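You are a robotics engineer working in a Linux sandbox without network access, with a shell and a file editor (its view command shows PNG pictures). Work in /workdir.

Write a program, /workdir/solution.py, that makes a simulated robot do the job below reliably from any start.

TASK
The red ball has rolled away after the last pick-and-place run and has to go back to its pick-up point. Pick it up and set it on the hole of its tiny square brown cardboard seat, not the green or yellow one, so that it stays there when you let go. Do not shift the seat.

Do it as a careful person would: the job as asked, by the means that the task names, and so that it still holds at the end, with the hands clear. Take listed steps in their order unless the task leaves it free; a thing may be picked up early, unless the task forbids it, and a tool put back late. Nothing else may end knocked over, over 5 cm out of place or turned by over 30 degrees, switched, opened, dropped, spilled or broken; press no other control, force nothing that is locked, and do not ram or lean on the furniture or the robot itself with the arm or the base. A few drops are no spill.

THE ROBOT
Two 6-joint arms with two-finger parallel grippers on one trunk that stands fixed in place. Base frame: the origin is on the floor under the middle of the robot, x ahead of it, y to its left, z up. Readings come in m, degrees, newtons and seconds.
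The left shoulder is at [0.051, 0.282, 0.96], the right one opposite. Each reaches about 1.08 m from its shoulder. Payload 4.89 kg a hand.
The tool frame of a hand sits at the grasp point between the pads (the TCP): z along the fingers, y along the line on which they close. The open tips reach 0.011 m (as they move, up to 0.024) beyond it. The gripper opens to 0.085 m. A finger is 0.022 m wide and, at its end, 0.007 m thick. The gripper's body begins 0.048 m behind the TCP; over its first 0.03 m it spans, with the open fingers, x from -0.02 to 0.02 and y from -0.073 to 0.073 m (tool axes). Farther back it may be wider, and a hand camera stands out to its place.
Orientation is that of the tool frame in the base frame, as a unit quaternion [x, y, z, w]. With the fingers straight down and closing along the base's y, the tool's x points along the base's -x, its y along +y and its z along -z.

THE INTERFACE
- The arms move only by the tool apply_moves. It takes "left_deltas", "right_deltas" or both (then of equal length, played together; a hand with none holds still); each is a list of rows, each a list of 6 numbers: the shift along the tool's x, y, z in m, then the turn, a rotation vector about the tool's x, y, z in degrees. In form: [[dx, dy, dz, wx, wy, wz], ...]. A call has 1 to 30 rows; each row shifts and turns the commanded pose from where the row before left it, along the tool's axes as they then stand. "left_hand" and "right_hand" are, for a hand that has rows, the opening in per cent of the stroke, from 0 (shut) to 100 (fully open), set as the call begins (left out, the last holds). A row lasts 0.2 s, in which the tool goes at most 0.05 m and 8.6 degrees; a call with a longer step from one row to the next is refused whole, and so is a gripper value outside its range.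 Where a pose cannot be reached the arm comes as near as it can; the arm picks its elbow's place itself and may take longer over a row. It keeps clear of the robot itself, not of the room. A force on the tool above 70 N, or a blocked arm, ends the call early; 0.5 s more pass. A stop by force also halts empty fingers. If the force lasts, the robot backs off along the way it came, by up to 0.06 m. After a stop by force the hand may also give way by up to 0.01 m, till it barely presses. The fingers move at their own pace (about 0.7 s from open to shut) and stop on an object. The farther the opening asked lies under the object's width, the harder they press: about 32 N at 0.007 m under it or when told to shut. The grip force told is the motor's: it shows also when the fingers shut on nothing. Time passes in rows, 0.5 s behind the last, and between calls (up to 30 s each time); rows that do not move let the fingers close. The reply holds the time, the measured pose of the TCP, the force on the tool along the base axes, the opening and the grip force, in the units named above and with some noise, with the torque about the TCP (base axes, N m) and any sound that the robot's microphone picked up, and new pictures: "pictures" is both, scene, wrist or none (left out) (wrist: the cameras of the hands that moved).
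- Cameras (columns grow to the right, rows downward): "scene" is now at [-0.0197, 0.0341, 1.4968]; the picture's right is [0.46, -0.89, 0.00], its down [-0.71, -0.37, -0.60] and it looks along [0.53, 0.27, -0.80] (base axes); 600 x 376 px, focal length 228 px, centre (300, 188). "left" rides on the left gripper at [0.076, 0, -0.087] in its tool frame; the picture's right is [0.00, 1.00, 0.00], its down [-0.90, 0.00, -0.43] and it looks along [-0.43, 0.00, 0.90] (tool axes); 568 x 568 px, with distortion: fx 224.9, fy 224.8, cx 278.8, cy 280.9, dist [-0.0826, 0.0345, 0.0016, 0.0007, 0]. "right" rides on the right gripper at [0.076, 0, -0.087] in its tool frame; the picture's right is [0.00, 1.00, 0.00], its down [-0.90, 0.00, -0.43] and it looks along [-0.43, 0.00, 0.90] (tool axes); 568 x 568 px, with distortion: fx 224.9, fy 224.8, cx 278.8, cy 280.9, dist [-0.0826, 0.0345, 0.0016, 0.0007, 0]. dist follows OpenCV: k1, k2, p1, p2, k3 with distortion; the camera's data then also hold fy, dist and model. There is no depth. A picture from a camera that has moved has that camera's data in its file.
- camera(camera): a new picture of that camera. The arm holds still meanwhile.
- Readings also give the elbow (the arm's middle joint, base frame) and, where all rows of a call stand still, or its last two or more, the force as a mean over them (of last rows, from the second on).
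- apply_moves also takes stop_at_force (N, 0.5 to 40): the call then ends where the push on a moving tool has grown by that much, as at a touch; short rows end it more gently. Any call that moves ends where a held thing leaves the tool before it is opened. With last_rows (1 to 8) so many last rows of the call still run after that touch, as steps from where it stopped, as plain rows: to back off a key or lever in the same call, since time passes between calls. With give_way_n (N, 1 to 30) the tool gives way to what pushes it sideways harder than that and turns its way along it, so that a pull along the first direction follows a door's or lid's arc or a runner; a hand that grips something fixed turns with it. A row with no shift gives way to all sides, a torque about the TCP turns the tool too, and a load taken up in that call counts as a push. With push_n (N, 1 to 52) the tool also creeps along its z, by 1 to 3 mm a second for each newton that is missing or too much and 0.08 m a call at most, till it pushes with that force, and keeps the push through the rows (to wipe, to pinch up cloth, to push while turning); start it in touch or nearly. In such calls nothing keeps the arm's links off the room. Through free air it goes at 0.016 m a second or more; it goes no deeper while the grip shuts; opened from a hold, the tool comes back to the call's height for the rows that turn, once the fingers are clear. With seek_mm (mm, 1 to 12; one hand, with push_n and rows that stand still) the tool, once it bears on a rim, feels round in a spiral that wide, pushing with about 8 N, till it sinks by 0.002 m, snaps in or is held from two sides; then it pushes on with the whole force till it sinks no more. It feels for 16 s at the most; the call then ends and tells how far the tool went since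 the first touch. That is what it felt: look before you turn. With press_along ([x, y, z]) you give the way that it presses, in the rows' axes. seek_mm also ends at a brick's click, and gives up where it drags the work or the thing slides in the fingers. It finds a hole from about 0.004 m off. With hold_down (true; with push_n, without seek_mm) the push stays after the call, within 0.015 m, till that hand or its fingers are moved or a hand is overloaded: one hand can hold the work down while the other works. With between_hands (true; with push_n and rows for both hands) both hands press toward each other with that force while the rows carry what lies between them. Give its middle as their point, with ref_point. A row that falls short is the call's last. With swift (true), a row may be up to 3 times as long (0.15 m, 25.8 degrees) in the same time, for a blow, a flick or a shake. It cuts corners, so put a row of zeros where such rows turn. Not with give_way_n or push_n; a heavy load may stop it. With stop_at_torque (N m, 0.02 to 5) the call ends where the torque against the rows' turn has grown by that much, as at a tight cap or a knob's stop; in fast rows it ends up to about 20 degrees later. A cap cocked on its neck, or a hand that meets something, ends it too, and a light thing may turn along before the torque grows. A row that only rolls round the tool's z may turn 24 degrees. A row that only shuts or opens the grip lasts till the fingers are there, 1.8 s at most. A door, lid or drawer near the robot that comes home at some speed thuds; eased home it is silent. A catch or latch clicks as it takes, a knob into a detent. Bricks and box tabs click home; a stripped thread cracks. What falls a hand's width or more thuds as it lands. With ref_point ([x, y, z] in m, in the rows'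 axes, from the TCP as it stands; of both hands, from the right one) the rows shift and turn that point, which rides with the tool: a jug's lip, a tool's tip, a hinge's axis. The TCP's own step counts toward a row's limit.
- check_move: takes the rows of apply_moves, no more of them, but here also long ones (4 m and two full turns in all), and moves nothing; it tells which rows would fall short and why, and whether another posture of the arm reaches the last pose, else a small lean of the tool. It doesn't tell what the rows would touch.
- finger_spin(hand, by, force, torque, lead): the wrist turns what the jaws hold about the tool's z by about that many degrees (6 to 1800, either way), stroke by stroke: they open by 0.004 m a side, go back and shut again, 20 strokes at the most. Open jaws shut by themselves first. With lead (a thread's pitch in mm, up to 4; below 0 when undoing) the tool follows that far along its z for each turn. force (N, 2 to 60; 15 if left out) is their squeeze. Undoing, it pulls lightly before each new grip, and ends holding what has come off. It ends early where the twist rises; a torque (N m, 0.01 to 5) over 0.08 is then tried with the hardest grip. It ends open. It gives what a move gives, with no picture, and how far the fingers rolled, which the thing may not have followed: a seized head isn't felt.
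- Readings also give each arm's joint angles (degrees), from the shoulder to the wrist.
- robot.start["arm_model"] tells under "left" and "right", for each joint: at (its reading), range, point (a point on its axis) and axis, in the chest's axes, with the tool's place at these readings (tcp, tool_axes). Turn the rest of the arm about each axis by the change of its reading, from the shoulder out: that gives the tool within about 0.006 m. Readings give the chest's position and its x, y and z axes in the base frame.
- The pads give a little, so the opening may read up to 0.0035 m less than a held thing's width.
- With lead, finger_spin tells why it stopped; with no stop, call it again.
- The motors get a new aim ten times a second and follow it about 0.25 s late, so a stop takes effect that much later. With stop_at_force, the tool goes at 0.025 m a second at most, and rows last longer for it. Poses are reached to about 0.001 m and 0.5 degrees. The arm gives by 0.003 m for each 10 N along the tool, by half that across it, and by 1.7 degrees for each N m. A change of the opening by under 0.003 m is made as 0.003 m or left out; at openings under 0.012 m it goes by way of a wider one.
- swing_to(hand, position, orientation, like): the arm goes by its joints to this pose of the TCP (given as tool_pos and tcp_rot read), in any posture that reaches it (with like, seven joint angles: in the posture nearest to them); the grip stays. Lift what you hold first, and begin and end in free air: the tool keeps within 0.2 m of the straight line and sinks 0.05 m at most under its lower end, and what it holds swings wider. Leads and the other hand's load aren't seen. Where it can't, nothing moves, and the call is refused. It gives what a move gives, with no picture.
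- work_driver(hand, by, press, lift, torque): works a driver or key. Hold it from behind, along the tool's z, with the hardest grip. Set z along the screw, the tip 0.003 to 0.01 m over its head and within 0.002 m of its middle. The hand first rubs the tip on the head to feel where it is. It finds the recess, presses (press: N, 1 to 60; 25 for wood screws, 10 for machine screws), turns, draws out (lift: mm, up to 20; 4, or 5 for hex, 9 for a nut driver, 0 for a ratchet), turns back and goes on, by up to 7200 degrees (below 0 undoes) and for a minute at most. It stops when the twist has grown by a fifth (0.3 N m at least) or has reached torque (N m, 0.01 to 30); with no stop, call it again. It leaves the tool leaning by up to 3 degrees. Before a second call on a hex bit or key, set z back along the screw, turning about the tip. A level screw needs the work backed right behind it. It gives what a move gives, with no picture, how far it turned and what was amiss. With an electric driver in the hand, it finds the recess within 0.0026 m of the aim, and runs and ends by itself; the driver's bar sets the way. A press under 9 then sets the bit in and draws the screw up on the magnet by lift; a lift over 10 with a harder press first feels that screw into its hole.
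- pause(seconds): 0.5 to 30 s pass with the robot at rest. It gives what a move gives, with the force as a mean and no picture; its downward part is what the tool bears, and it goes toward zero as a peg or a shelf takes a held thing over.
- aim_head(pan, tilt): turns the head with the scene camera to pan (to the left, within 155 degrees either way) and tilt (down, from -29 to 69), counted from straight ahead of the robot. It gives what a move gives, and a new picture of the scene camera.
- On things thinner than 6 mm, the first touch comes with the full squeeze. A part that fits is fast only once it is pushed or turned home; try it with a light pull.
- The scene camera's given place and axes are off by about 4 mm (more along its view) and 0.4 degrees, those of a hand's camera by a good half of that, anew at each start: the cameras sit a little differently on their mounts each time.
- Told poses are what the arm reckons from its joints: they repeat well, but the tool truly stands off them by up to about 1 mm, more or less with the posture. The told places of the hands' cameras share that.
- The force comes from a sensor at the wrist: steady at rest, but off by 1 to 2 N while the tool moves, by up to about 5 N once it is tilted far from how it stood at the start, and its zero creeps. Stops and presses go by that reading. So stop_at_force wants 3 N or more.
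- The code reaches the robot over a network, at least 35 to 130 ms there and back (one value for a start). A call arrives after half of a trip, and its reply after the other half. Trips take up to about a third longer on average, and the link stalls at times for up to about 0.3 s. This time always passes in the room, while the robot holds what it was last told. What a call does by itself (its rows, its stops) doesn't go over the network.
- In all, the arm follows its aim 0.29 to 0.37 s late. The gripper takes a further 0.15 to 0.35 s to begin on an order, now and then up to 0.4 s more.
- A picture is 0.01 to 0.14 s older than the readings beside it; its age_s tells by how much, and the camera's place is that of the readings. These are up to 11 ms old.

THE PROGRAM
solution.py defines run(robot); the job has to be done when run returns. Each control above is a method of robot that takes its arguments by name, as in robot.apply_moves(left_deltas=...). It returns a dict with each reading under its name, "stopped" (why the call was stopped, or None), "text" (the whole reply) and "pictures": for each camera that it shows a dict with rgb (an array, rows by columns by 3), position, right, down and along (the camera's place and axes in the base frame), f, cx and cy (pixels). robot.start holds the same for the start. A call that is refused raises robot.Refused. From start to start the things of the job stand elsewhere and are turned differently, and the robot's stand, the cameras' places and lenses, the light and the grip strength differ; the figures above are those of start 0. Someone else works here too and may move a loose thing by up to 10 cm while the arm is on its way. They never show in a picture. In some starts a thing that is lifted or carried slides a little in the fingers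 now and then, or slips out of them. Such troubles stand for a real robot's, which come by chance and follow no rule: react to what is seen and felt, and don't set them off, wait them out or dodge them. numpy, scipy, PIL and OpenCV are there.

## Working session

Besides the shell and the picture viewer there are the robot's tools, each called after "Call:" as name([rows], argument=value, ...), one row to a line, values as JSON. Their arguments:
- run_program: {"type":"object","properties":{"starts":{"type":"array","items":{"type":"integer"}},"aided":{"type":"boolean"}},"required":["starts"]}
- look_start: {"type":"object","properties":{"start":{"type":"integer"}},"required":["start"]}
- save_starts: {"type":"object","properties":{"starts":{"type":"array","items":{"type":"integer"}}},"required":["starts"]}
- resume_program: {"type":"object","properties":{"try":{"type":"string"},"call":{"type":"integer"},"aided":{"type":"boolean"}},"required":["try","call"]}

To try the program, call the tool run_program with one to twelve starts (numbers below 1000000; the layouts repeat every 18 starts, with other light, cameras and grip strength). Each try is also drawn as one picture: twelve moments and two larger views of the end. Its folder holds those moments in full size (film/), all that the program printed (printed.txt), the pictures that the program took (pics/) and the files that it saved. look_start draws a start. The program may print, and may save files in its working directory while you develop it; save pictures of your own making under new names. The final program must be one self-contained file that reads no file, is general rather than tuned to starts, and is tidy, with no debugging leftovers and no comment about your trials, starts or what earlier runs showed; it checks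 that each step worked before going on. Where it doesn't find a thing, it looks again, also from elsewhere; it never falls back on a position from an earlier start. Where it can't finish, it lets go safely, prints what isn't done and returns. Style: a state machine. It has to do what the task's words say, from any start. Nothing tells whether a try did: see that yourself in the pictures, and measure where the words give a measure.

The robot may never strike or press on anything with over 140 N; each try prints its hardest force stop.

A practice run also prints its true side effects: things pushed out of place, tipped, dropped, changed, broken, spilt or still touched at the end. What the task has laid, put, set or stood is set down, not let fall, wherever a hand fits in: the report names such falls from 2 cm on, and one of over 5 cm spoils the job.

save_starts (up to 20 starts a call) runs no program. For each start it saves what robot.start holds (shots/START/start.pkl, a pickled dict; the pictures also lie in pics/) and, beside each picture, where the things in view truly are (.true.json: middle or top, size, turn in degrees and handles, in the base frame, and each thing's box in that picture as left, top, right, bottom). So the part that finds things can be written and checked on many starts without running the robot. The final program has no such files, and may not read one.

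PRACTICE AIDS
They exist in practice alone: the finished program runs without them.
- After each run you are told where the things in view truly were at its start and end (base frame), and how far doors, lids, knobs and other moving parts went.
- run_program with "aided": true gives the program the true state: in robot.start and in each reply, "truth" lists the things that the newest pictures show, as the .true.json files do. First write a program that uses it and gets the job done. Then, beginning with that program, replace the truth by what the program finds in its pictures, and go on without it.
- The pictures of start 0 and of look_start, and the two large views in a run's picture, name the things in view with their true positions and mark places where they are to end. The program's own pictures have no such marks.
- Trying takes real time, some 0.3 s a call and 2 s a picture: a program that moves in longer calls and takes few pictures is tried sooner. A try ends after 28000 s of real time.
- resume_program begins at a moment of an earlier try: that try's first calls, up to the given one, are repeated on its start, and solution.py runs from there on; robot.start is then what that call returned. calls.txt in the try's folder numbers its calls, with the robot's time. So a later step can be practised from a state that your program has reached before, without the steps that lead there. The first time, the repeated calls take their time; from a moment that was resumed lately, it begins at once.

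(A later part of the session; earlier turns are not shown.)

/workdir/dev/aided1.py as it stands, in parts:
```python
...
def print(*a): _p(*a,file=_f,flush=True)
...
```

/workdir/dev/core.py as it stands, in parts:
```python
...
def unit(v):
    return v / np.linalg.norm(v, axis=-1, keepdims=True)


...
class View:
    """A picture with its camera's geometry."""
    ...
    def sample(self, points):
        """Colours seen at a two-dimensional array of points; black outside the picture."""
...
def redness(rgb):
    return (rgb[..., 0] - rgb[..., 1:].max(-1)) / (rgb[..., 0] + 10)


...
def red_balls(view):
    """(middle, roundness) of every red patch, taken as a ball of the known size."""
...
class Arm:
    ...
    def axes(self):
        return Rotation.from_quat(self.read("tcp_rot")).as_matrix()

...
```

Call:
run_program(starts=[204,205,206,207,208,209])

```text
start 204: the program ran to its end; ended at 71 s after 41 calls; force stops 0; side effects: none; picture: runs/011_start204/film.png
truly, at the start (base frame, m): red ball middle [0.49, -0.028, 0.766], turned -101.0 degrees; brown ball seat top [0.866, 0.006, 0.757], turned -48.0 degrees; lamp shade middle [0.576, 0.396, 1.127], turned to -0.0 degrees (shut 0.0, open -35.0); right mouse button middle [0.682, -0.241, 0.774], slid to -0.0 (shut 0.0, open 0.001); white power cable middle [0.71, 0.279, 0.753]; mouse wheel middle [0.686, -0.228, 0.773], turned to 0.0 degrees (shut 0.0, open 360.0); computer mouse middle [0.66, -0.225, 0.766], turned -98.0 degrees; left mouse button middle [0.686, -0.215, 0.774], slid to -0.0 (shut 0.0, open 0.001); cardboard chute middle [0.605, -0.056, 0.792], turned -90.0 degrees; marker pen middle [0.71, 0.45, 0.759], turned -20.0 degrees; three-pin coupler middle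 [0.814, 0.21, 0.751], turned -50.0 degrees; cardboard sheet middle [0.733, 0.023, 0.751], turned -92.0 degrees; three-pin plug middle [0.822, 0.201, 0.751], turned 40.0 degrees; white power plug middle [0.834, 0.214, 0.763], turned -125.0 degrees; duct tape roll middle [0.732, -0.044, 0.777], turned -90.0 degrees; cross screwdriver middle [0.565, 0.57, 0.765], turned -87.0 degrees
truly, at the end (base frame, m): red ball middle [0.866, 0.006, 0.773], turned -116.0 degrees; brown ball seat top [0.866, 0.006, 0.757], turned -48.0 degrees; duct tape roll middle [0.732, -0.044, 0.777], turned -90.0 degrees; cardboard chute middle [0.605, -0.056, 0.792], turned -90.0 degrees; lamp shade middle [0.576, 0.396, 1.127], turned to -0.0 degrees (shut 0.0, open -35.0); cardboard sheet middle [0.733, 0.023, 0.751], turned -92.0 degrees; binder clip jaw middle [0.855, -0.046, 0.761], turned to -0.0 degrees (shut 0.0, open 28.0); binder clip middle [0.854, -0.046, 0.76], turned -70.0 degrees; white card middle [0.847, -0.043, 0.753], turned -144.0 degrees; brown ball seat middle [0.866, 0.006, 0.755], turned -48.0 degrees; upper clip handle middle [0.883, -0.036, 0.759], turned to -0.0 degrees (shut 0.0, open 145.0); lower clip handle middle [0.883, -0.036, 0.754], turned to 0.0 degrees (shut 0.0, open 176.0); monitor screen middle [0.989, -0.006, 0.95], turned to -0.0 degrees (shut 0.0, open 16.0); left mouse button middle [0.686, -0.215, 0.774], slid to -0.0 (shut 0.0, open 0.001); mouse wheel middle [0.686, -0.228, 0.773], turned to 0.0 degrees (shut 0.0, open 360.0); computer mouse middle [0.66, -0.225, 0.766], turned -98.0 degrees
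truly, parts that move: lamp shade turns from 0 (shut) to -35 (open) degrees: -0 at the start, -0 to -0 on the way, -0 at the end; right mouse button slides from 0 (shut) to 1 (open) mm: -0 at the start, -0 to -0 on the way, -0 at the end; mouse wheel turns from 0 (shut) to 360 (open) degrees: 0 at the start, 0 to 0 on the way, 0 at the end; left mouse button slides from 0 (shut) to 1 (open) mm: -0 at the start, -0 to -0 on the way, -0 at the end; lamp arm turns from 0 (shut) to 30 (open) degrees: -0 at the start, -0 to -0 on the way, -0 at the end; binder clip jaw turns from 0 (shut) to 28 (open) degrees: -0 at the start, -0 to -0 on the way, -0 at the end; upper clip handle turns from 0 (shut) to 145 (open) degrees: 0 at the start, 0 to 0 on the way, -0 at the end; lower clip handle turns from 0 (shut) to 176 (open) degrees: 0 at the start, 0 to 0 on the way, 0 at the end
Done: the red ball rests on the hole of its seat.

start 205: the program ran to its end; ended at 82 s after 45 calls; force stops 0; side effects: none; picture: runs/011_start205/film.png
truly, at the start (base frame, m): red ball middle [0.667, 0.044, 0.766], turned 32.0 degrees; brown ball seat top [1.016, 0.056, 0.757], turned -48.0 degrees; computer mouse middle [0.81, -0.175, 0.766], turned -98.0 degrees; right mouse button middle [0.832, -0.191, 0.774], slid to -0.0 (shut 0.0, open 0.001); mouse wheel middle [0.836, -0.178, 0.773], turned to 0.0 degrees (shut 0.0, open 360.0); left mouse button middle [0.836, -0.165, 0.774], slid to -0.0 (shut 0.0, open 0.001); cardboard chute middle [0.755, -0.006, 0.792], turned -90.0 degrees; lamp shade middle [0.726, 0.446, 1.127], turned to -0.0 degrees (shut 0.0, open -35.0); duct tape roll middle [0.882, 0.006, 0.777], turned -90.0 degrees; cardboard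 sheet middle [0.883, 0.072, 0.751], turned -92.0 degrees
truly, at the end (base frame, m): red ball middle [1.016, 0.056, 0.773], turned 45.0 degrees; brown ball seat top [1.016, 0.056, 0.757], turned -48.0 degrees; duct tape roll middle [0.882, 0.006, 0.777], turned -90.0 degrees; cardboard chute middle [0.755, -0.006, 0.792], turned -90.0 degrees; cardboard sheet middle [0.883, 0.072, 0.751], turned -92.0 degrees; binder clip jaw middle [1.005, 0.004, 0.761], turned to -0.0 degrees (shut 0.0, open 28.0); white card middle [0.997, 0.007, 0.753], turned -144.0 degrees; binder clip middle [1.004, 0.004, 0.76], turned -70.0 degrees; brown ball seat middle [1.016, 0.056, 0.755], turned -48.0 degrees; upper clip handle middle [1.033, 0.014, 0.759], turned to -0.0 degrees (shut 0.0, open 145.0); lower clip handle middle [1.033, 0.014, 0.754], turned to 0.0 degrees (shut 0.0, open 176.0); monitor screen middle [1.14, 0.044, 0.95], turned to -0.0 degrees (shut 0.0, open 16.0); left mouse button middle [0.836, -0.165, 0.774], slid to -0.0 (shut 0.0, open 0.001); brown jumper wire middle [1.068, 0.21, 0.809]; mouse wheel middle [0.836, -0.178, 0.773], turned to 0.0 degrees (shut 0.0, open 360.0); red jumper wire middle [1.066, 0.185, 0.783]
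truly, parts that move: right mouse button slides from 0 (shut) to 1 (open) mm: -0 at the start, -0 to -0 on the way, -0 at the end; mouse wheel turns from 0 (shut) to 360 (open) degrees: 0 at the start, 0 to 0 on the way, 0 at the end; left mouse button slides from 0 (shut) to 1 (open) mm: -0 at the start, -0 to -0 on the way, -0 at the end; lamp shade turns from 0 (shut) to -35 (open) degrees: -0 at the start, -0 to -0 on the way, -0 at the end; binder clip jaw turns from 0 (shut) to 28 (open) degrees: -0 at the start, -0 to -0 on the way, -0 at the end; upper clip handle turns from 0 (shut) to 145 (open) degrees: 0 at the start, 0 to 0 on the way, -0 at the end; lower clip handle turns from 0 (shut) to 176 (open) degrees: 0 at the start, 0 to 0 on the way, 0 at the end; monitor screen turns from 0 (shut) to 16 (open) degrees: -0 at the start, -0 to -0 on the way, -0 at the end
Done: the red ball rests on the hole of its seat.

start 206: the program ran to its end; ended at 72 s after 40 calls; force stops 0; side effects: none; picture: runs/011_start206/film.png
truly, at the start (base frame, m): red ball middle [0.531, 0.039, 0.766], turned 29.0 degrees; brown ball seat top [0.916, 0.106, 0.757], turned -48.0 degrees; lamp shade middle [0.626, 0.496, 1.127], turned to -0.0 degrees (shut 0.0, open -35.0); white power cable middle [0.76, 0.379, 0.753]; right mouse button middle [0.732, -0.141, 0.774], slid to -0.0 (shut 0.0, open 0.001); computer mouse middle [0.71, -0.125, 0.766], turned -98.0 degrees; mouse wheel middle [0.736, -0.128, 0.773], turned to 0.0 degrees (shut 0.0, open 360.0); left mouse button middle [0.736, -0.115, 0.774], slid to -0.0 (shut 0.0, open 0.001); marker pen middle [0.76, 0.55, 0.759], turned -20.0 degrees; three-pin coupler middle [0.864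, 0.31, 0.751], turned -50.0 degrees; cardboard chute middle [0.655, 0.044, 0.792], turned -90.0 degrees; white power plug middle [0.884, 0.314, 0.763], turned -125.0 degrees; three-pin plug middle [0.872, 0.301, 0.751], turned 40.0 degrees; cardboard sheet middle [0.783, 0.123, 0.751], turned -92.0 degrees; lamp arm middle [0.793, 0.591, 1.189], turned to -0.0 degrees (shut 0.0, open 30.0); cross screwdriver middle [0.615, 0.67, 0.765], turned -87.0 degrees
truly, at the end (base frame, m): red ball middle [0.916, 0.106, 0.773], turned 17.0 degrees; brown ball seat top [0.916, 0.106, 0.757], turned -48.0 degrees; duct tape roll middle [0.782, 0.056, 0.777], turned -90.0 degrees; cardboard chute middle [0.655, 0.044, 0.792], turned -90.0 degrees; cardboard sheet middle [0.783, 0.123, 0.751], turned -92.0 degrees; binder clip jaw middle [0.905, 0.054, 0.761], turned to -0.0 degrees (shut 0.0, open 28.0); binder clip middle [0.904, 0.054, 0.76], turned -70.0 degrees; white card middle [0.897, 0.057, 0.753], turned -144.0 degrees; brown ball seat middle [0.916, 0.106, 0.755], turned -48.0 degrees; upper clip handle middle [0.933, 0.064, 0.759], turned to -0.0 degrees (shut 0.0, open 145.0); left mouse button middle [0.736, -0.115, 0.774], slid to -0.0 (shut 0.0, open 0.001); lower clip handle middle [0.933, 0.064, 0.754], turned to 0.0 degrees (shut 0.0, open 176.0); monitor screen middle [1.04, 0.094, 0.95], turned to -0.0 degrees (shut 0.0, open 16.0); mouse wheel middle [0.736, -0.128, 0.773], turned to 0.0 degrees (shut 0.0, open 360.0); computer mouse middle [0.71, -0.125, 0.766], turned -98.0 degrees; right mouse button middle [0.732, -0.141, 0.774], slid to -0.0 (shut 0.0, open 0.001)
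truly, parts that move: lamp shade turns from 0 (shut) to -35 (open) degrees: -0 at the start, -0 to -0 on the way, -0 at the end; right mouse button slides from 0 (shut) to 1 (open) mm: -0 at the start, -0 to -0 on the way, -0 at the end; mouse wheel turns from 0 (shut) to 360 (open) degrees: 0 at the start, 0 to 0 on the way, 0 at the end; left mouse button slides from 0 (shut) to 1 (open) mm: -0 at the start, -0 to -0 on the way, -0 at the end; lamp arm turns from 0 (shut) to 30 (open) degrees: -0 at the start, -0 to -0 on the way, -0 at the end; binder clip jaw turns from 0 (shut) to 28 (open) degrees: -0 at the start, -0 to -0 on the way, -0 at the end; upper clip handle turns from 0 (shut) to 145 (open) degrees: 0 at the start, 0 to 0 on the way, -0 at the end; lower clip handle turns from 0 (shut) to 176 (open) degrees: 0 at the start, 0 to 0 on the way, 0 at the end
Done: the red ball rests on the hole of its seat.

start 207: the program ran to its end; ended at 71 s after 41 calls; force stops 0; side effects: none; picture: runs/011_start207/film.png
truly, at the start (base frame, m): red ball middle [0.513, -0.174, 0.766], turned -149.0 degrees; brown ball seat top [0.866, -0.094, 0.757], turned -48.0 degrees; right mouse button middle [0.682, -0.341, 0.774], slid to -0.0 (shut 0.0, open 0.001); mouse wheel middle [0.686, -0.328, 0.773], turned to 0.0 degrees (shut 0.0, open 360.0); left mouse button middle [0.686, -0.315, 0.774], slid to -0.0 (shut 0.0, open 0.001); computer mouse middle [0.66, -0.325, 0.766], turned -98.0 degrees; lamp shade middle [0.576, 0.296, 1.127], turned to -0.0 degrees (shut 0.0, open -35.0); cardboard chute middle [0.605, -0.156, 0.792], turned -90.0 degrees; duct tape roll middle [0.732, -0.144, 0.777], turned -90.0 degrees; mouse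 receiver plug middle [0.9, -0.275, 0.767], turned -22.0 degrees; beige computer lid middle [0.927, -0.234, 0.781], turned -112.0 degrees; monitor power button middle [0.965, -0.26, 0.834], slid to -0.0 (shut 0.0, open 0.002); cardboard sheet middle [0.733, -0.077, 0.751], turned -92.0 degrees; white card middle [0.847, -0.143, 0.753], turned -144.0 degrees; green mini computer middle [0.926, -0.234, 0.763], turned -112.0 degrees; white power cable middle [0.71, 0.179, 0.753]
truly, at the end (base frame, m): red ball middle [0.866, -0.094, 0.773], turned -156.0 degrees; brown ball seat top [0.866, -0.094, 0.757], turned -48.0 degrees; duct tape roll middle [0.732, -0.144, 0.777], turned -90.0 degrees; cardboard chute middle [0.605, -0.156, 0.792], turned -90.0 degrees; lamp shade middle [0.576, 0.296, 1.127], turned to -0.0 degrees (shut 0.0, open -35.0); cardboard sheet middle [0.733, -0.077, 0.751], turned -92.0 degrees; binder clip jaw middle [0.855, -0.146, 0.761], turned to -0.0 degrees (shut 0.0, open 28.0); binder clip middle [0.854, -0.146, 0.76], turned -70.0 degrees; white card middle [0.847, -0.143, 0.753], turned -144.0 degrees; brown ball seat middle [0.866, -0.094, 0.755], turned -48.0 degrees; upper clip handle middle [0.883, -0.135, 0.759], turned to -0.0 degrees (shut 0.0, open 145.0); left mouse button middle [0.686, -0.315, 0.774], slid to -0.0 (shut 0.0, open 0.001); lower clip handle middle [0.883, -0.135, 0.754], turned to 0.0 degrees (shut 0.0, open 176.0); monitor screen middle [0.989, -0.106, 0.95], turned to -0.0 degrees (shut 0.0, open 16.0); computer mouse middle [0.66, -0.325, 0.766], turned -98.0 degrees; right mouse button middle [0.682, -0.341, 0.774], slid to -0.0 (shut 0.0, open 0.001)
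truly, parts that move: right mouse button slides from 0 (shut) to 1 (open) mm: -0 at the start, -0 to -0 on the way, -0 at the end; mouse wheel turns from 0 (shut) to 360 (open) degrees: 0 at the start, 0 to 0 on the way, 0 at the end; left mouse button slides from 0 (shut) to 1 (open) mm: -0 at the start, -0 to -0 on the way, -0 at the end; lamp shade turns from 0 (shut) to -35 (open) degrees: -0 at the start, -0 to -0 on the way, -0 at the end; monitor power button slides from 0 (shut) to 2 (open) mm: -0 at the start, -0 to -0 on the way, -0 at the end; binder clip jaw turns from 0 (shut) to 28 (open) degrees: -0 at the start, -0 to -0 on the way, -0 at the end; upper clip handle turns from 0 (shut) to 145 (open) degrees: 0 at the start, 0 to 0 on the way, -0 at the end; lower clip handle turns from 0 (shut) to 176 (open) degrees: 0 at the start, 0 to 0 on the way, 0 at the end
Done: the red ball rests on the hole of its seat.

start 208: the program ran to its end; ended at 73 s after 40 calls; force stops 0; side effects: none; picture: runs/011_start208/film.png
truly, at the start (base frame, m): red ball middle [0.565, -0.131, 0.766], turned -166.0 degrees; brown ball seat top [0.966, -0.044, 0.757], turned -48.0 degrees; lamp shade middle [0.676, 0.346, 1.127], turned to -0.0 degrees (shut 0.0, open -35.0); right mouse button middle [0.782, -0.291, 0.774], slid to -0.0 (shut 0.0, open 0.001); computer mouse middle [0.76, -0.275, 0.766], turned -98.0 degrees; mouse wheel middle [0.786, -0.278, 0.773], turned to 0.0 degrees (shut 0.0, open 360.0); left mouse button middle [0.786, -0.265, 0.774], slid to -0.0 (shut 0.0, open 0.001); white power cable middle [0.81, 0.229, 0.753]; cardboard chute middle [0.705, -0.106, 0.792], turned -90.0 degrees; cardboard sheet middle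 [0.833, -0.027, 0.751], turned -92.0 degrees; lamp arm middle [0.843, 0.441, 1.189], turned to -0.0 degrees (shut 0.0, open 30.0); duct tape roll middle [0.832, -0.094, 0.777], turned -90.0 degrees; marker pen middle [0.81, 0.4, 0.759], turned -20.0 degrees; three-pin plug middle [0.922, 0.152, 0.751], turned 40.0 degrees; white power plug middle [0.934, 0.164, 0.763], turned -125.0 degrees
truly, at the end (base frame, m): red ball middle [0.966, -0.044, 0.773], turned -174.0 degrees; brown ball seat top [0.966, -0.044, 0.757], turned -48.0 degrees; duct tape roll middle [0.832, -0.094, 0.777], turned -90.0 degrees; cardboard chute middle [0.705, -0.106, 0.792], turned -90.0 degrees; cardboard sheet middle [0.833, -0.027, 0.751], turned -92.0 degrees; binder clip jaw middle [0.955, -0.096, 0.761], turned to -0.0 degrees (shut 0.0, open 28.0); binder clip middle [0.954, -0.096, 0.76], turned -70.0 degrees; white card middle [0.947, -0.093, 0.753], turned -144.0 degrees; brown ball seat middle [0.966, -0.044, 0.755], turned -48.0 degrees; upper clip handle middle [0.983, -0.085, 0.759], turned to -0.0 degrees (shut 0.0, open 145.0); left mouse button middle [0.786, -0.265, 0.774], slid to -0.0 (shut 0.0, open 0.001); lower clip handle middle [0.983, -0.085, 0.754], turned to 0.0 degrees (shut 0.0, open 176.0); mouse wheel middle [0.786, -0.278, 0.773], turned to 0.0 degrees (shut 0.0, open 360.0); monitor screen middle [1.089, -0.056, 0.95], turned to -0.0 degrees (shut 0.0, open 16.0); computer mouse middle [0.76, -0.275, 0.766], turned -98.0 degrees; right mouse button middle [0.782, -0.291, 0.774], slid to -0.0 (shut 0.0, open 0.001)
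truly, parts that move: lamp shade turns from 0 (shut) to -35 (open) degrees: -0 at the start, -0 to -0 on the way, -0 at the end; right mouse button slides from 0 (shut) to 1 (open) mm: -0 at the start, -0 to -0 on the way, -0 at the end; mouse wheel turns from 0 (shut) to 360 (open) degrees: 0 at the start, 0 to 0 on the way, 0 at the end; left mouse button slides from 0 (shut) to 1 (open) mm: -0 at the start, -0 to -0 on the way, -0 at the end; lamp arm turns from 0 (shut) to 30 (open) degrees: -0 at the start, -0 to -0 on the way, -0 at the end; binder clip jaw turns from 0 (shut) to 28 (open) degrees: -0 at the start, -0 to -0 on the way, -0 at the end; upper clip handle turns from 0 (shut) to 145 (open) degrees: 0 at the start, 0 to 0 on the way, -0 at the end; lower clip handle turns from 0 (shut) to 176 (open) degrees: 0 at the start, 0 to 0 on the way, 0 at the end
Done: the red ball rests on the hole of its seat.

start 209: the program ran to its end; ended at 34 s after 23 calls; force stops 0; side effects: none; picture: runs/011_start209/film.png
truly, at the start (base frame, m): red ball middle [0.527, -0.002, 0.766], turned -20.0 degrees; brown ball seat top [0.916, 0.006, 0.757], turned -48.0 degrees; lamp shade middle [0.626, 0.396, 1.127], turned to -0.0 degrees (shut 0.0, open -35.0); right mouse button middle [0.732, -0.241, 0.774], slid to -0.0 (shut 0.0, open 0.001); mouse wheel middle [0.736, -0.228, 0.773], turned to 0.0 degrees (shut 0.0, open 360.0); left mouse button middle [0.736, -0.215, 0.774], slid to -0.0 (shut 0.0, open 0.001); computer mouse middle [0.71, -0.225, 0.766], turned -98.0 degrees; white power cable middle [0.76, 0.279, 0.753]; cardboard chute middle [0.655, -0.056, 0.792], turned -90.0 degrees; duct tape roll middle [0.782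, -0.044, 0.777], turned -90.0 degrees; marker pen middle [0.76, 0.45, 0.759], turned -20.0 degrees; monitor power button middle [1.015, -0.16, 0.834], slid to -0.0 (shut 0.0, open 0.002); beige computer lid middle [0.976, -0.135, 0.781], turned -112.0 degrees; green mini computer middle [0.976, -0.135, 0.763], turned -112.0 degrees; three-pin coupler middle [0.864, 0.21, 0.751], turned -50.0 degrees; lamp arm middle [0.793, 0.491, 1.189], turned to -0.0 degrees (shut 0.0, open 30.0)
truly, at the end (base frame, m): red ball middle [0.527, -0.002, 0.766], turned -20.0 degrees; brown ball seat top [0.916, 0.006, 0.757], turned -48.0 degrees; lamp shade middle [0.626, 0.396, 1.127], turned to -0.0 degrees (shut 0.0, open -35.0); cross screwdriver middle [0.615, 0.57, 0.765], turned -87.0 degrees
truly, parts that move: lamp shade turns from 0 (shut) to -35 (open) degrees: -0 at the start, -0 to -0 on the way, -0 at the end; right mouse button slides from 0 (shut) to 1 (open) mm: -0 at the start, -0 to -0 on the way, -0 at the end; mouse wheel turns from 0 (shut) to 360 (open) degrees: 0 at the start, 0 to 0 on the way, 0 at the end; left mouse button slides from 0 (shut) to 1 (open) mm: -0 at the start, -0 to -0 on the way, -0 at the end; monitor power button slides from 0 (shut) to 2 (open) mm: -0 at the start, -0 to -0 on the way, -0 at the end; lamp arm turns from 0 (shut) to 30 (open) degrees: -0 at the start, -0 to -0 on the way, -0 at the end; binder clip jaw turns from 0 (shut) to 28 (open) degrees: -0 at the start, -0 to -0 on the way, -0 at the end; upper clip handle turns from 0 (shut) to 145 (open) degrees: 0 at the start, 0 to 0 on the way, 0 at the end
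spot_seat broke off: the place is out of reach
Not done: the red ball is not on its seat; the ball is nowhere to be seen.
```

```bash
cd /workdir && cat runs/011_start209/dbg.txt | cut -c1-200; cat runs/011_start209/calls.txt | cut -c1-160; ls runs/011_start209/pics
```

```text
  ball_in (.) -> [1.0425 0.3538 0.648 ] 
  travel [0.38   0.2612 1.    ] None 0.0300 -> True l at [0.3795 0.2608 1.0002] F[0.3, -0.2, -0.1] j4.4 w0.0852 t2.4  
  travel [0.38 0.35 1.05] None 0.0300 -> True l at [0.3804 0.3505 1.0491] F[-0.6, 0.1, 0.2] j-12.1 w0.0852 t3.9  
  spot_ball  -> spot_seat 
  regroup  -> spot_ball 
  ball_in (.) -> None 
  ball_in (.) -> None 
  ball_in (.) -> None 
  ball_in (.) -> None 
  ball_in (.) -> None 
  ball_in (.) -> None 
  ball_in (.) -> None 
  travel [0.5569 0.261  0.9652] <(3, 3)> 0.0300 -> True l at [0.557  0.2609 0.9659] F[-0.4, -0.3, 0.3] j2.9 w0.0852 t18.1  
  travel [0.38   0.2609 1.    ] None 0.0300 -> True l at [0.3801 0.2615 0.9992] F[-0.1, -0.3, 0.1] j4.5 w0.0852 t20.2  
  travel [0.38 0.35 1.05] None 0.0300 -> True l at [0.3799 0.3498 1.0502] F[-0.5, -0.2, 0.3] j-11.9 w0.0852 t21.7  
  ball_in (.) -> None 
  travel [ 0.38   -0.3317  1.    ] None 0.0300 -> True r at [ 0.3801 -0.3315  0.9997] F[-0.5, -0.7, 0.2] j-8.3 w0.0852 t25.1  
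  travel [ 0.38 -0.35  1.05] None 0.0300 -> True r at [ 0.3804 -0.3497  1.0507] F[-0.5, -0.1, 0.3] j-11.8 w0.0852 t26.1  
  ball_in (.) -> None 
  ball_in (.) -> None 
  ball_in (.) -> None 
  ball_in (.) -> None 
  ball_in (.) -> None 
  ball_in (.) -> None 
  withdraw  -> None 
1 0.2 s camera
2 2.4 s apply_moves
3 3.9 s apply_moves
4 7.6 s pause
5 7.7 s camera
6 8.0 s camera
7 9.3 s aim_head
8 10.8 s aim_head
9 12.6 s aim_head
10 14.1 s aim_head
11 15.7 s aim_head
12 18.1 s apply_moves
13 20.2 s apply_moves
14 21.7 s apply_moves
15 21.8 s camera
16 25.1 s apply_moves
17 26.1 s apply_moves
18 26.3 s camera
19 27.6 s aim_head
20 29.1 s aim_head
21 30.9 s aim_head
22 32.4 s aim_head
23 34.0 s aim_head
000_left.json
000_left.png
000_right.json
000_right.png
000_scene.json
000_scene.png
001_right.json
001_right.png
006_right.json
006_right.png
007_left.json
007_left.png
008_scene.json
008_scene.png
009_scene.json
009_scene.png
010_scene.json
010_scene.png
011_scene.json
011_scene.png
012_scene.json
012_scene.png
017_left.json
017_left.png
020_right.json
020_right.png
021_scene.json
021_scene.png
022_scene.json
022_scene.png
023_scene.json
023_scene.png
024_scene.json
024_scene.png
025_scene.json
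025_scene.png
```

View /workdir/runs/011_start209/film.png

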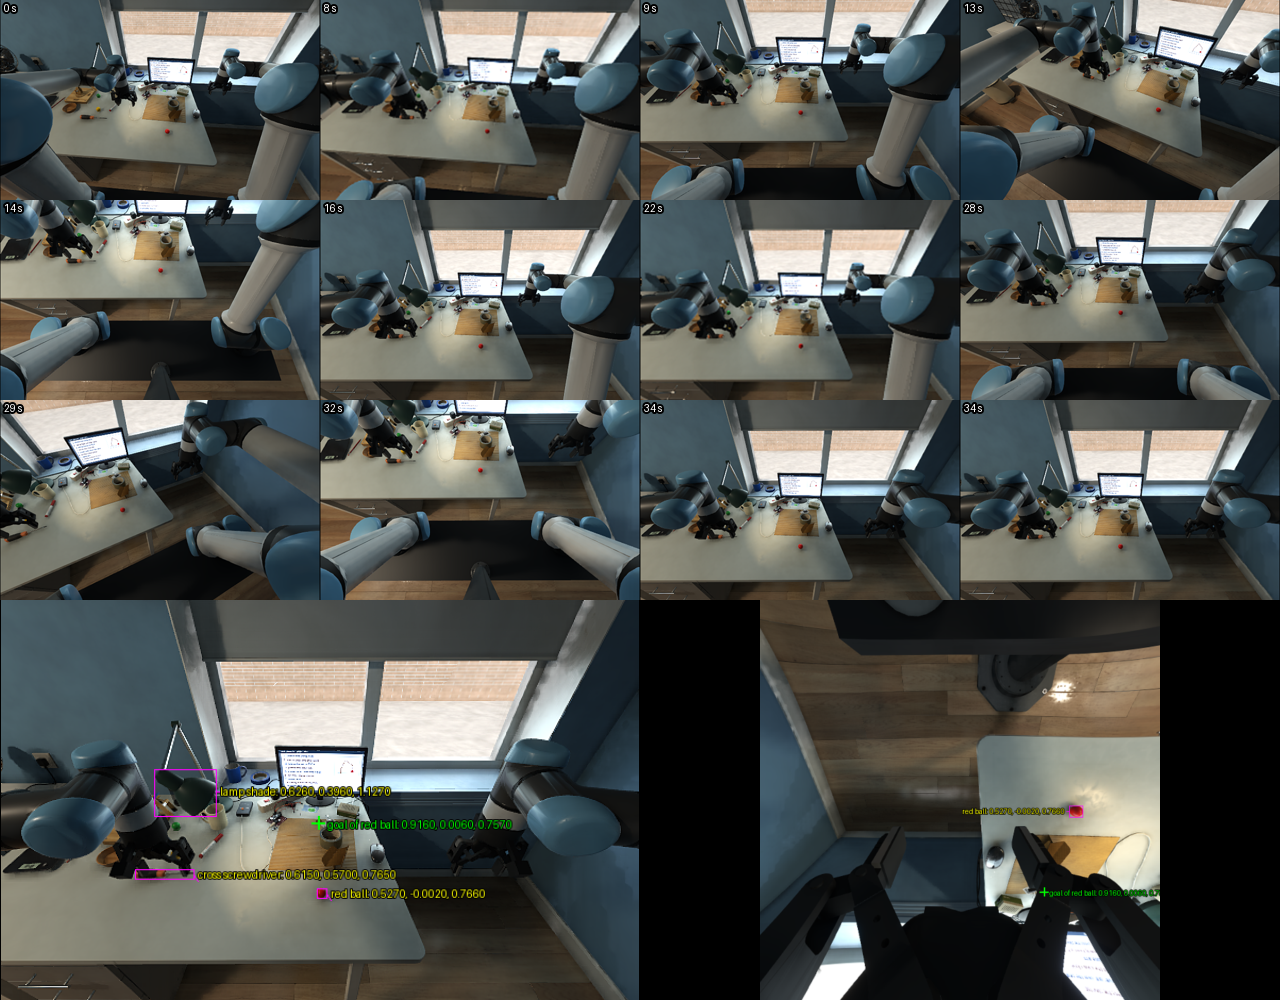

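```bash
cd /workdir && cat dev/vis.py | head -60; cat > /tmp/a.py <<'E'
import sys,json; sys.path.insert(0,'dev')
import numpy as np, cv2, core
from PIL import Image
def load(p):
    d=json.load(open(p+'.json')); d['rgb']=np.array(Image.open(p+'.png').convert('RGB')); return core.View(d)
import glob
for p in sorted(glob.glob('runs/011_start209/pics/*.png')):
    v=load(p[:-4]); print(p[-14:],[(m.round(3).tolist(),round(r,2)) for m,r in core.red_balls(v)])
im=Image.open('runs/011_start209/pics/001_right.png').resize((1136,1136),Image.BICUBIC); im.save('/tmp/v.png')
E
python /tmp/a.py
```

```text
import numpy as np, cv2, json, pickle, glob
from PIL import Image
def loadpic(path):
    d=json.load(open(path[:-4]+'.json')); d={k:(np.array(v) if isinstance(v,list) else v) for k,v in d.items()}
    d['rgb']=np.array(Image.open(path).convert('RGB')); return d
def project(pic,P):
    Q=(np.asarray(P)-pic['position'])@np.array([pic['right'],pic['down'],pic['along']]).T
    x,y=Q[...,0]/Q[...,2],Q[...,1]/Q[...,2]
    k1,k2,p1,p2,k3=pic.get('dist',np.zeros(5)); r=x*x+y*y; g=1+r*(k1+r*(k2+r*k3))
    xd=x*g+2*p1*x*y+p2*(r+2*x*x); yd=y*g+p1*(r+2*y*y)+2*p2*x*y
    return np.stack([pic['cx']+pic['f']*xd,pic['cy']+pic.get('fy',pic['f'])*yd],-1)
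def top(pic,c,half,res,z):
    n=int(round(half/res)); g=np.arange(-n,n+1)*res
    X,Y=np.meshgrid(c[0]-g,c[1]-g,indexing='ij')
    uv=project(pic,np.stack([X,Y,np.full_like(X,z)],-1)).astype(np.float32)
    return cv2.remap(pic['rgb'],uv[...,0],uv[...,1],cv2.INTER_CUBIC)
def logs(pat='../runs/00[34]_start*'):
    for d in sorted(glob.glob(pat)):
        log=pickle.load(open(d+'/log.pkl','rb'))
        out=[]
        for tag,r,last in log:
            hand=list(r['pictures'])[0]; T={t['name']:t for t in r['truth']}
            out.append(dict(tag=tag,pic=r['pictures'][hand],T=T,last=last,hand=hand))
        yield d.split('/')[-1],out
s/000_left.png [([0.998, 0.756, 0.357], np.float64(0.76)), ([0.526, 0.001, 0.769], np.float64(1.0))]
/000_right.png [([2.033, 0.381, 0.707], np.float64(0.83)), ([1.044, 0.357, 0.646], np.float64(0.79))]
/000_scene.png [([0.518, -0.002, 0.796], np.float64(1.0))]
/001_right.png [([2.086, 0.408, 0.693], np.float64(0.83)), ([1.042, 0.354, 0.648], np.float64(0.81))]
/006_right.png [([2.034, 0.382, 0.707], np.float64(0.83)), ([1.119, 0.478, 0.576], np.float64(0.72))]
s/007_left.png [([0.526, -0.001, 0.766], np.float64(1.0))]
/008_scene.png [([0.514, -0.002, 0.8], np.float64(1.0))]
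/009_scene.png [([0.519, -0.008, 0.789], np.float64(1.0)), ([1.041, 0.546, 0.566], np.float64(0.78))]
/010_scene.png [([0.514, 0.003, 0.797], np.float64(1.0))]
/011_scene.png [([0.518, -0.002, 0.79], np.float64(1.0)), ([0.963, 0.523, 0.621], np.float64(0.71))]
/012_scene.png [([0.517, -0.003, 0.798], np.float64(1.0))]
s/017_left.png [([1.509, 0.015, 0.501], np.float64(0.64)), ([0.525, 0.0, 0.767], np.float64(1.0))]
/020_right.png [([0.52, -0.015, 0.782], np.float64(1.0))]
/021_scene.png [([0.519, -0.002, 0.793], np.float64(0.92))]
/022_scene.png [([0.513, -0.008, 0.797], np.float64(1.0)), ([1.065, 0.558, 0.545], np.float64(0.76))]
/023_scene.png [([0.509, 0.003, 0.805], np.float64(1.0))]
/024_scene.png [([0.526, -0.002, 0.78], np.float64(1.0)), ([1.085, 0.563, 0.541], np.float64(0.78))]
/025_scene.png [([0.519, -0.003, 0.796], np.float64(0.96))]
```

View /tmp/v.png

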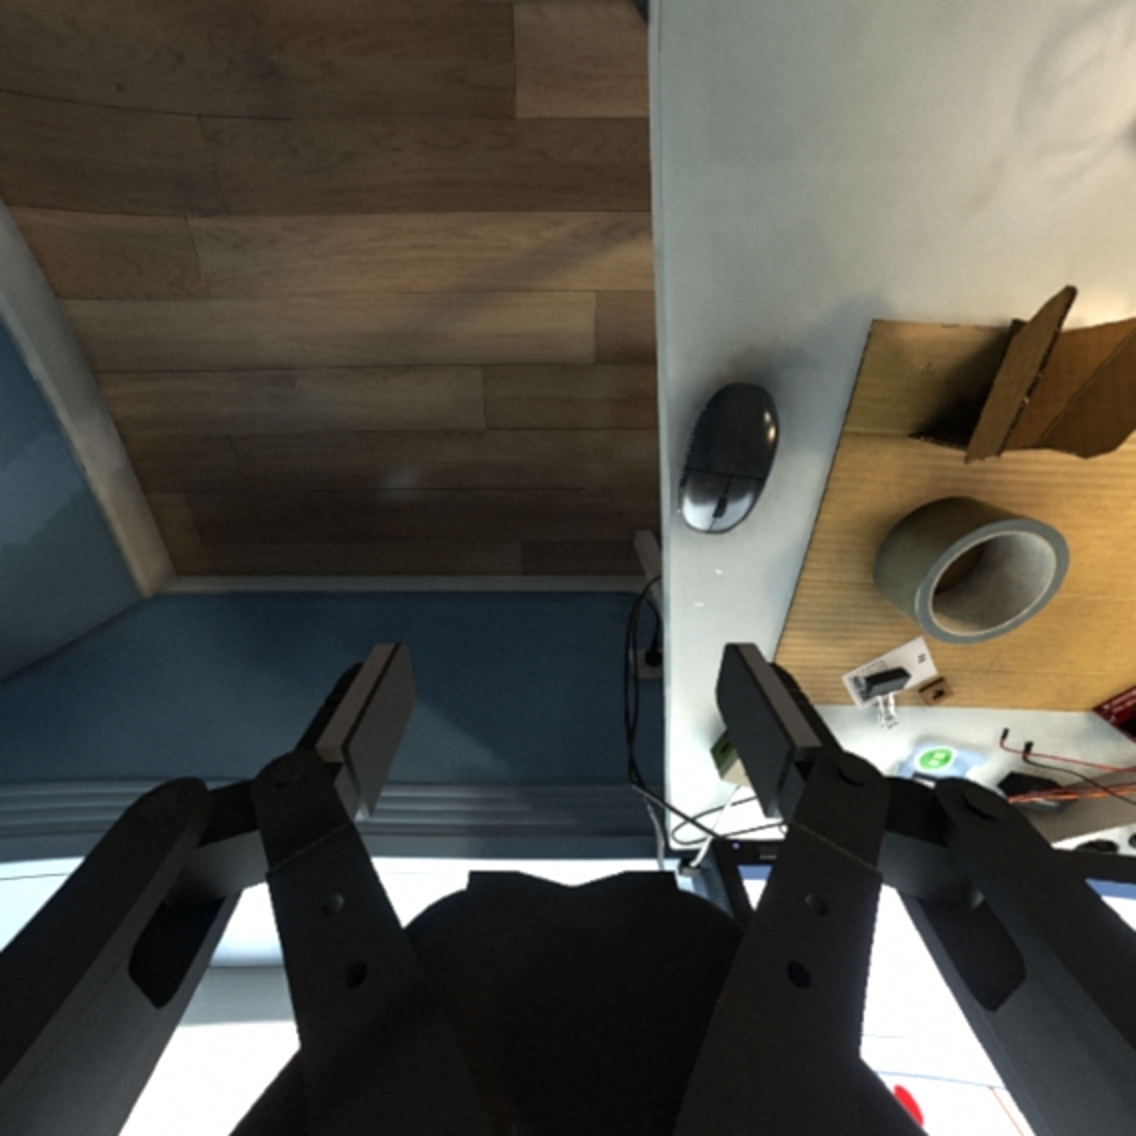

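```bash
cd /workdir && ls runs | wc -l; ls shots | wc -l; ls runs/011_start208; ls runs/*/pics/*.png | wc -l; ls shots/*/pics/*.png | wc -l; cat runs/011_start208/pics/*_right.json | head -c 600; echo; ls shots/0/pics; head -c 500 shots/0/pics/000_right.true.json; nproc
```

```text
50
18
calls.txt
dbg.txt
film
film.png
pics
printed.txt
solution.py
1114
54
{"position": [0.6041, -0.4342, 1.0754], "right": [0.0002, 1.0, -0.0018], "down": [0.9024, 0.0006, 0.431], "along": [0.431, -0.0017, -0.9024], "f": 224.9, "cx": 278.8, "cy": 280.9, "fy": 224.8, "dist": [-0.0826, 0.0345, 0.0016, 0.0007, 0], "model": "radial", "age_s": 0.125}{"position": [0.6039, -0.4341, 1.0753], "right": [0.0004, 1.0, -0.0015], "down": [0.9026, 0.0003, 0.4307], "along": [0.4307, -0.0015, -0.9026], "f": 224.9, "cx": 278.8, "cy": 280.9, "fy": 224.8, "dist": [-0.0826, 0.0345, 0.0016, 0.0007, 0], "model": "radial", "age_s": 0.122}{"position": [0.6081, -0.1641, 1.0877], "right": [0.
000_left.json
000_left.png
000_left.true.json
000_right.json
000_right.png
000_right.true.json
000_scene.json
000_scene.png
000_scene.true.json
{"time_s": 0.0, "things": [{"name": "red ball", "centre": [0.577, -0.007, 0.766], "size": [0.033, 0.033, 0.033], "yaw": -15.0, "tilt": 0, "foot_top_z": [0.75, 0.783], "box": [521, 53, 595, 112]}, {"name": "brown ball seat", "top": [0.916, 0.056, 0.757], "size": [0.022, 0.022], "yaw": -48.0}, {"name": "lamp shade", "centre": [0.626, 0.446, 1.127], "handles": [[0.617, 0.467, 1.155]], "moves": "turns", "axis": [-0.93, -0.37, 0.0], "pivot": [0.611, 0.483, 1.177], "now": -0.0, "shut_open": [0.0, -35.2
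```

```bash
cd /workdir && cat > dev/an_red.py <<'E'
import sys,json,glob,pickle,re,os; sys.path.insert(0,'dev')
import numpy as np, cv2, core
from PIL import Image
from multiprocessing import Pool
def load(p):
    d=json.load(open(p+'.json')); d['rgb']=np.array(Image.open(p+'.png').convert('RGB')); return core.View(d)
def one(p):
    try: v=load(p[:-4])
    except Exception as e: return []
    out=[]
    for m,r in core.red_balls(v):
        ax=core.unit(m-v.origin); d=np.linalg.norm(m-v.origin); half=np.arcsin(min(core.BALL_RADIUS/d,1))
        a=core.unit(np.cross(ax,v.axes[0])); b=np.cross(ax,a)
        t=np.linspace(0,2*np.pi,24,endpoint=False); sp=np.outer(np.cos(t),a)+np.outer(np.sin(t),b)
        def ring(ks):
            ang=half*np.array(ks); return v.sample(v.origin+ax*np.cos(ang)[:,None]+sp[:,None]*np.sin(ang)[:,None])
        i=ring([.2,.4,.55,.7]); o=ring([1.45,1.6])
        patch=v.sample(v.origin+ax+half*2.5*(np.linspace(-1,1,48)[:,None,None]*b+np.linspace(-1,1,48)[None,:,None]*a)).astype(np.uint8)
        out.append(dict(p=p,m=m,r=r,d=d,o=v.origin,px=half*v.matrix[0,0],red=np.median(core.redness(i)),fill=np.mean(core.redness(i)>0.45),out=np.mean(core.redness(o)>0.45),black=np.mean(o.sum(-1)==0),patch=patch))
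    return out
if __name__=='__main__':
    ps=sorted(glob.glob('runs/*/pics/*.png')+glob.glob('shots/*/pics/*.png'))
    with Pool(2) as P: res=sum(P.map(one,ps,20),[])
    pickle.dump(res,open('/tmp/red.pkl','wb')); print(len(res))
E
time python dev/an_red.py; cat > /tmp/b.py <<'E'
import pickle,json,re,numpy as np,cv2
res=pickle.load(open('/tmp/red.pkl','rb'))
# candidates in the height window
c=[x for x in res if 0.6<x['m'][2]<0.9 and np.hypot(*x['m'][:2])<1.25 and x['r']>0.45 and x['d']>0.16]
c.sort(key=lambda x:x['r'])
print(len(c), np.histogram([x['r'] for x in c],bins=[.45,.5,.6,.7,.78,.85,.9,.95,1.01])[0])
low=[x for x in c if x['r']<0.95][-160:]
W=16; H=(len(low)+W-1)//W
im=np.zeros((H*92,W*80,3),np.uint8)
for i,x in enumerate(low):
    y0,x0=i//W*92,i%W*80
    im[y0:y0+64,x0:x0+64]=cv2.resize(x['patch'],(64,64))
    cv2.putText(im,'%.2f z%.2f'%(x['r'],x['m'][2]),(x0,y0+75),0,0.36,(255,255,255),1)
    cv2.putText(im,'%.2f f%.2f'%(x['red'],x['fill']),(x0,y0+87),0,0.36,(255,255,0),1)
cv2.imwrite('/tmp/v.png',im[...,::-1])
E
python /tmp/b.py
```

```text
3496
849 [ 80 108  68  21  16  13  44 499]
real	2m9.175s
user	3m58.829s
sys	0m14.220s
```

View /tmp/v.png

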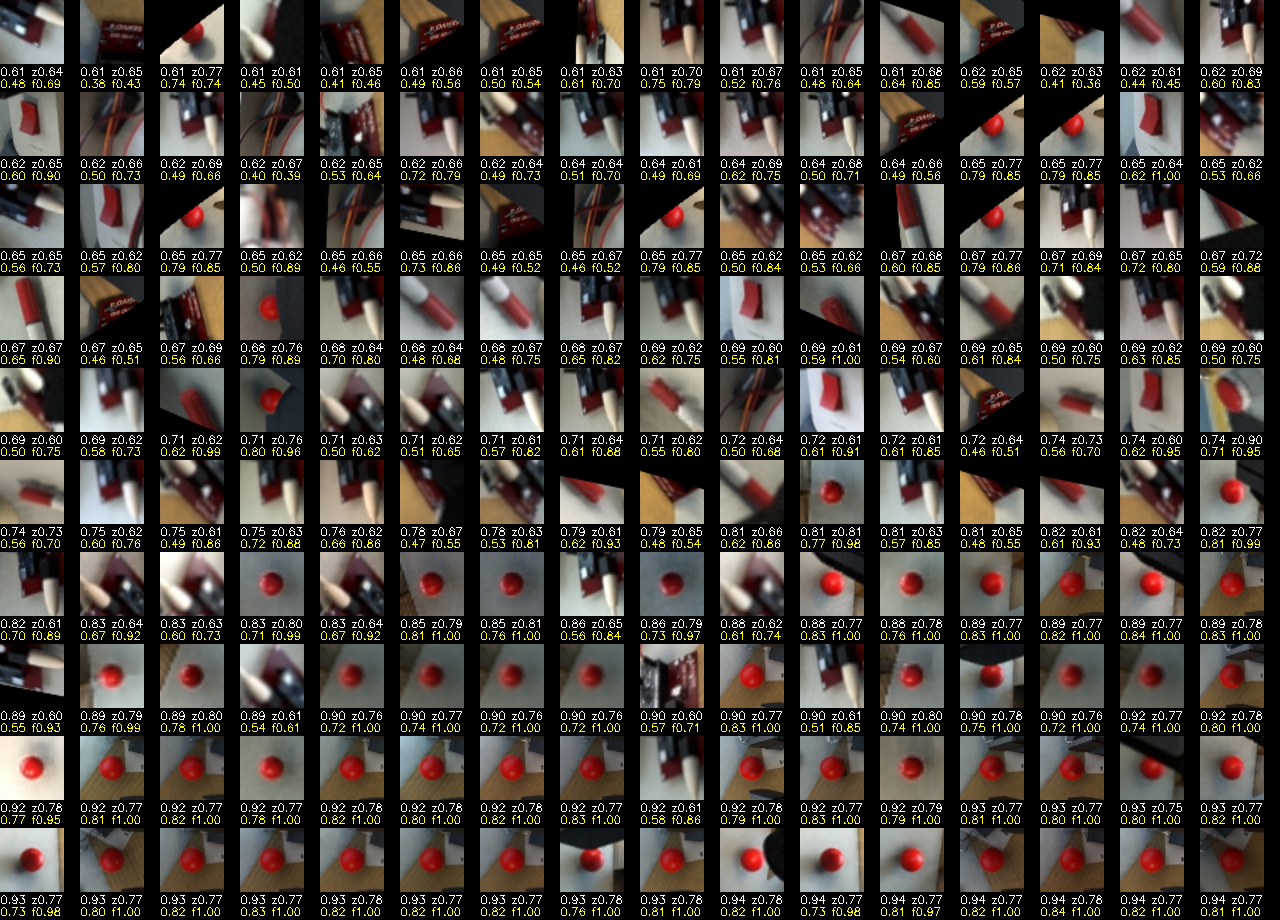

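```bash
cd /workdir && grep -n "slide_to" dev/core.py; cat > /tmp/b.py <<'E'
import pickle,json,re,numpy as np,cv2,sys
sys.path.insert(0,'dev'); import core
res=pickle.load(open('/tmp/red.pkl','rb'))
g=np.linspace(-2.5,2.5,48); R=np.hypot(*np.meshgrid(g,g))
for x in res:
    rd=core.redness(x['patch'].astype(float))[R<0.72]
    x['f']={t:np.mean(rd>t) for t in (.5,.55,.6)}
    x['s']=x['r']*x['f'][.55]
c=[x for x in res if 0.6<x['m'][2]<0.95 and np.hypot(*x['m'][:2])<1.25]
c.sort(key=lambda x:x['s'])
def sheet(low,name):
  W=16; H=(len(low)+W-1)//W
  im=np.zeros((H*92,W*80,3),np.uint8)
  for i,x in enumerate(low):
    y0,x0=i//W*92,i%W*80
    im[y0:y0+64,x0:x0+64]=cv2.resize(x['patch'],(64,64))
    cv2.putText(im,'%.2f z%.2f'%(x['s'],x['m'][2]),(x0,y0+75),0,0.36,(255,255,255),1)
    cv2.putText(im,'%.2f f%.2f'%(x['r'],x['f'][.55]),(x0,y0+87),0,0.36,(255,255,0),1)
  return im
far=[x for x in c if x['d']>0.16 and 0.5<x['s']<0.86]; near=[x for x in c if x['d']<=0.16]
print(len(far),len(near),[round(x['s'],2) for x in near[:40]])
cv2.imwrite('/tmp/v.png',np.vstack([sheet(far[-112:],0),sheet(near[:32],0)])[...,::-1])
E
python /tmp/b.py
```

```text
101:    def slide_to(self, point, z):
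46 689 [np.float64(0.0), np.float64(0.0), np.float64(0.0), np.float64(0.01), np.float64(0.01), np.float64(0.01), np.float64(0.01), np.float64(0.01), np.float64(0.01), np.float64(0.01), np.float64(0.01), np.float64(0.01), np.float64(0.01), np.float64(0.02), np.float64(0.02), np.float64(0.02), np.float64(0.02), np.float64(0.02), np.float64(0.02), np.float64(0.02), np.float64(0.02), np.float64(0.02), np.float64(0.02), np.float64(0.03), np.float64(0.03), np.float64(0.03), np.float64(0.03), np.float64(0.03), np.float64(0.03), np.float64(0.03), np.float64(0.03), np.float64(0.03), np.float64(0.03), np.float64(0.03), np.float64(0.03), np.float64(0.03), np.float64(0.04), np.float64(0.04), np.float64(0.04), np.float64(0.04)]
```

View /tmp/v.png

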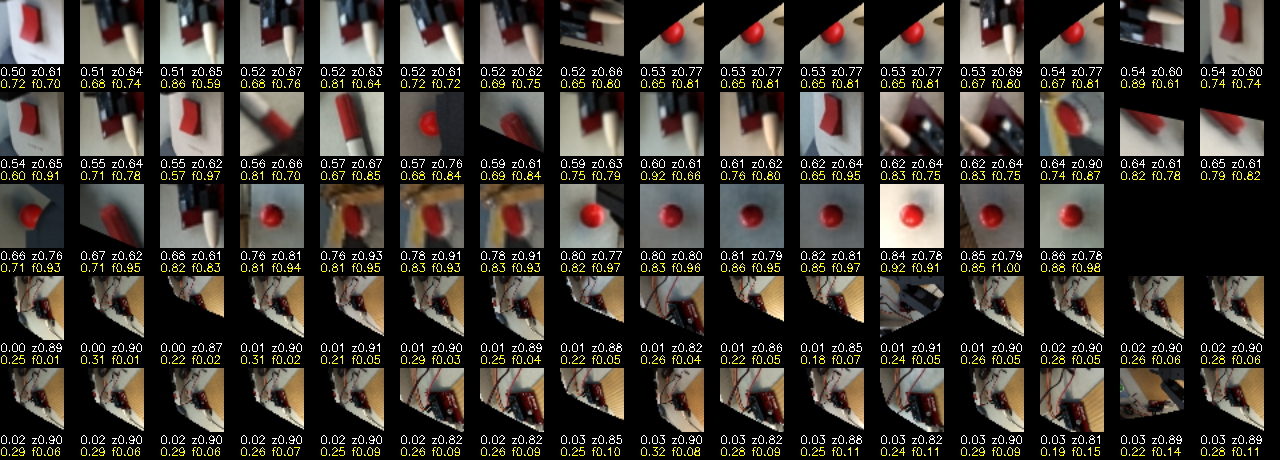

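```bash
cd /workdir && cat >> /tmp/b.py <<'E'
n=[x for x in near if x['r']>0.45 or x['s']>0.25]
print(len(n), np.histogram([x['s'] for x in n],bins=[0,.2,.3,.4,.45,.5,.6,.7,.8,.9,1.01])[0])
print([ (round(x['s'],2),round(x['r'],2),round(x['d'],3)) for x in n[:12]])
cv2.imwrite('/tmp/v.png',sheet(n[:32],0)[...,::-1])
E
python /tmp/b.py | tail -2 | sed 's/np.float64//g'
```

```text
571 [  0   0   1   0   0   1   9  22 174 364]
[((0.35), (0.36), (0.142)), ((0.52), (0.6), (0.124)), ((0.61), (0.65), (0.132)), ((0.62), (0.69), (0.129)), ((0.63), (0.65), (0.128)), ((0.63), (0.64), (0.13)), ((0.64), (0.71), (0.129)), ((0.65), (0.69), (0.133)), ((0.66), (0.69), (0.133)), ((0.68), (0.71), (0.13)), ((0.7), (0.72), (0.133)), ((0.72), (0.72), (0.131))]
```

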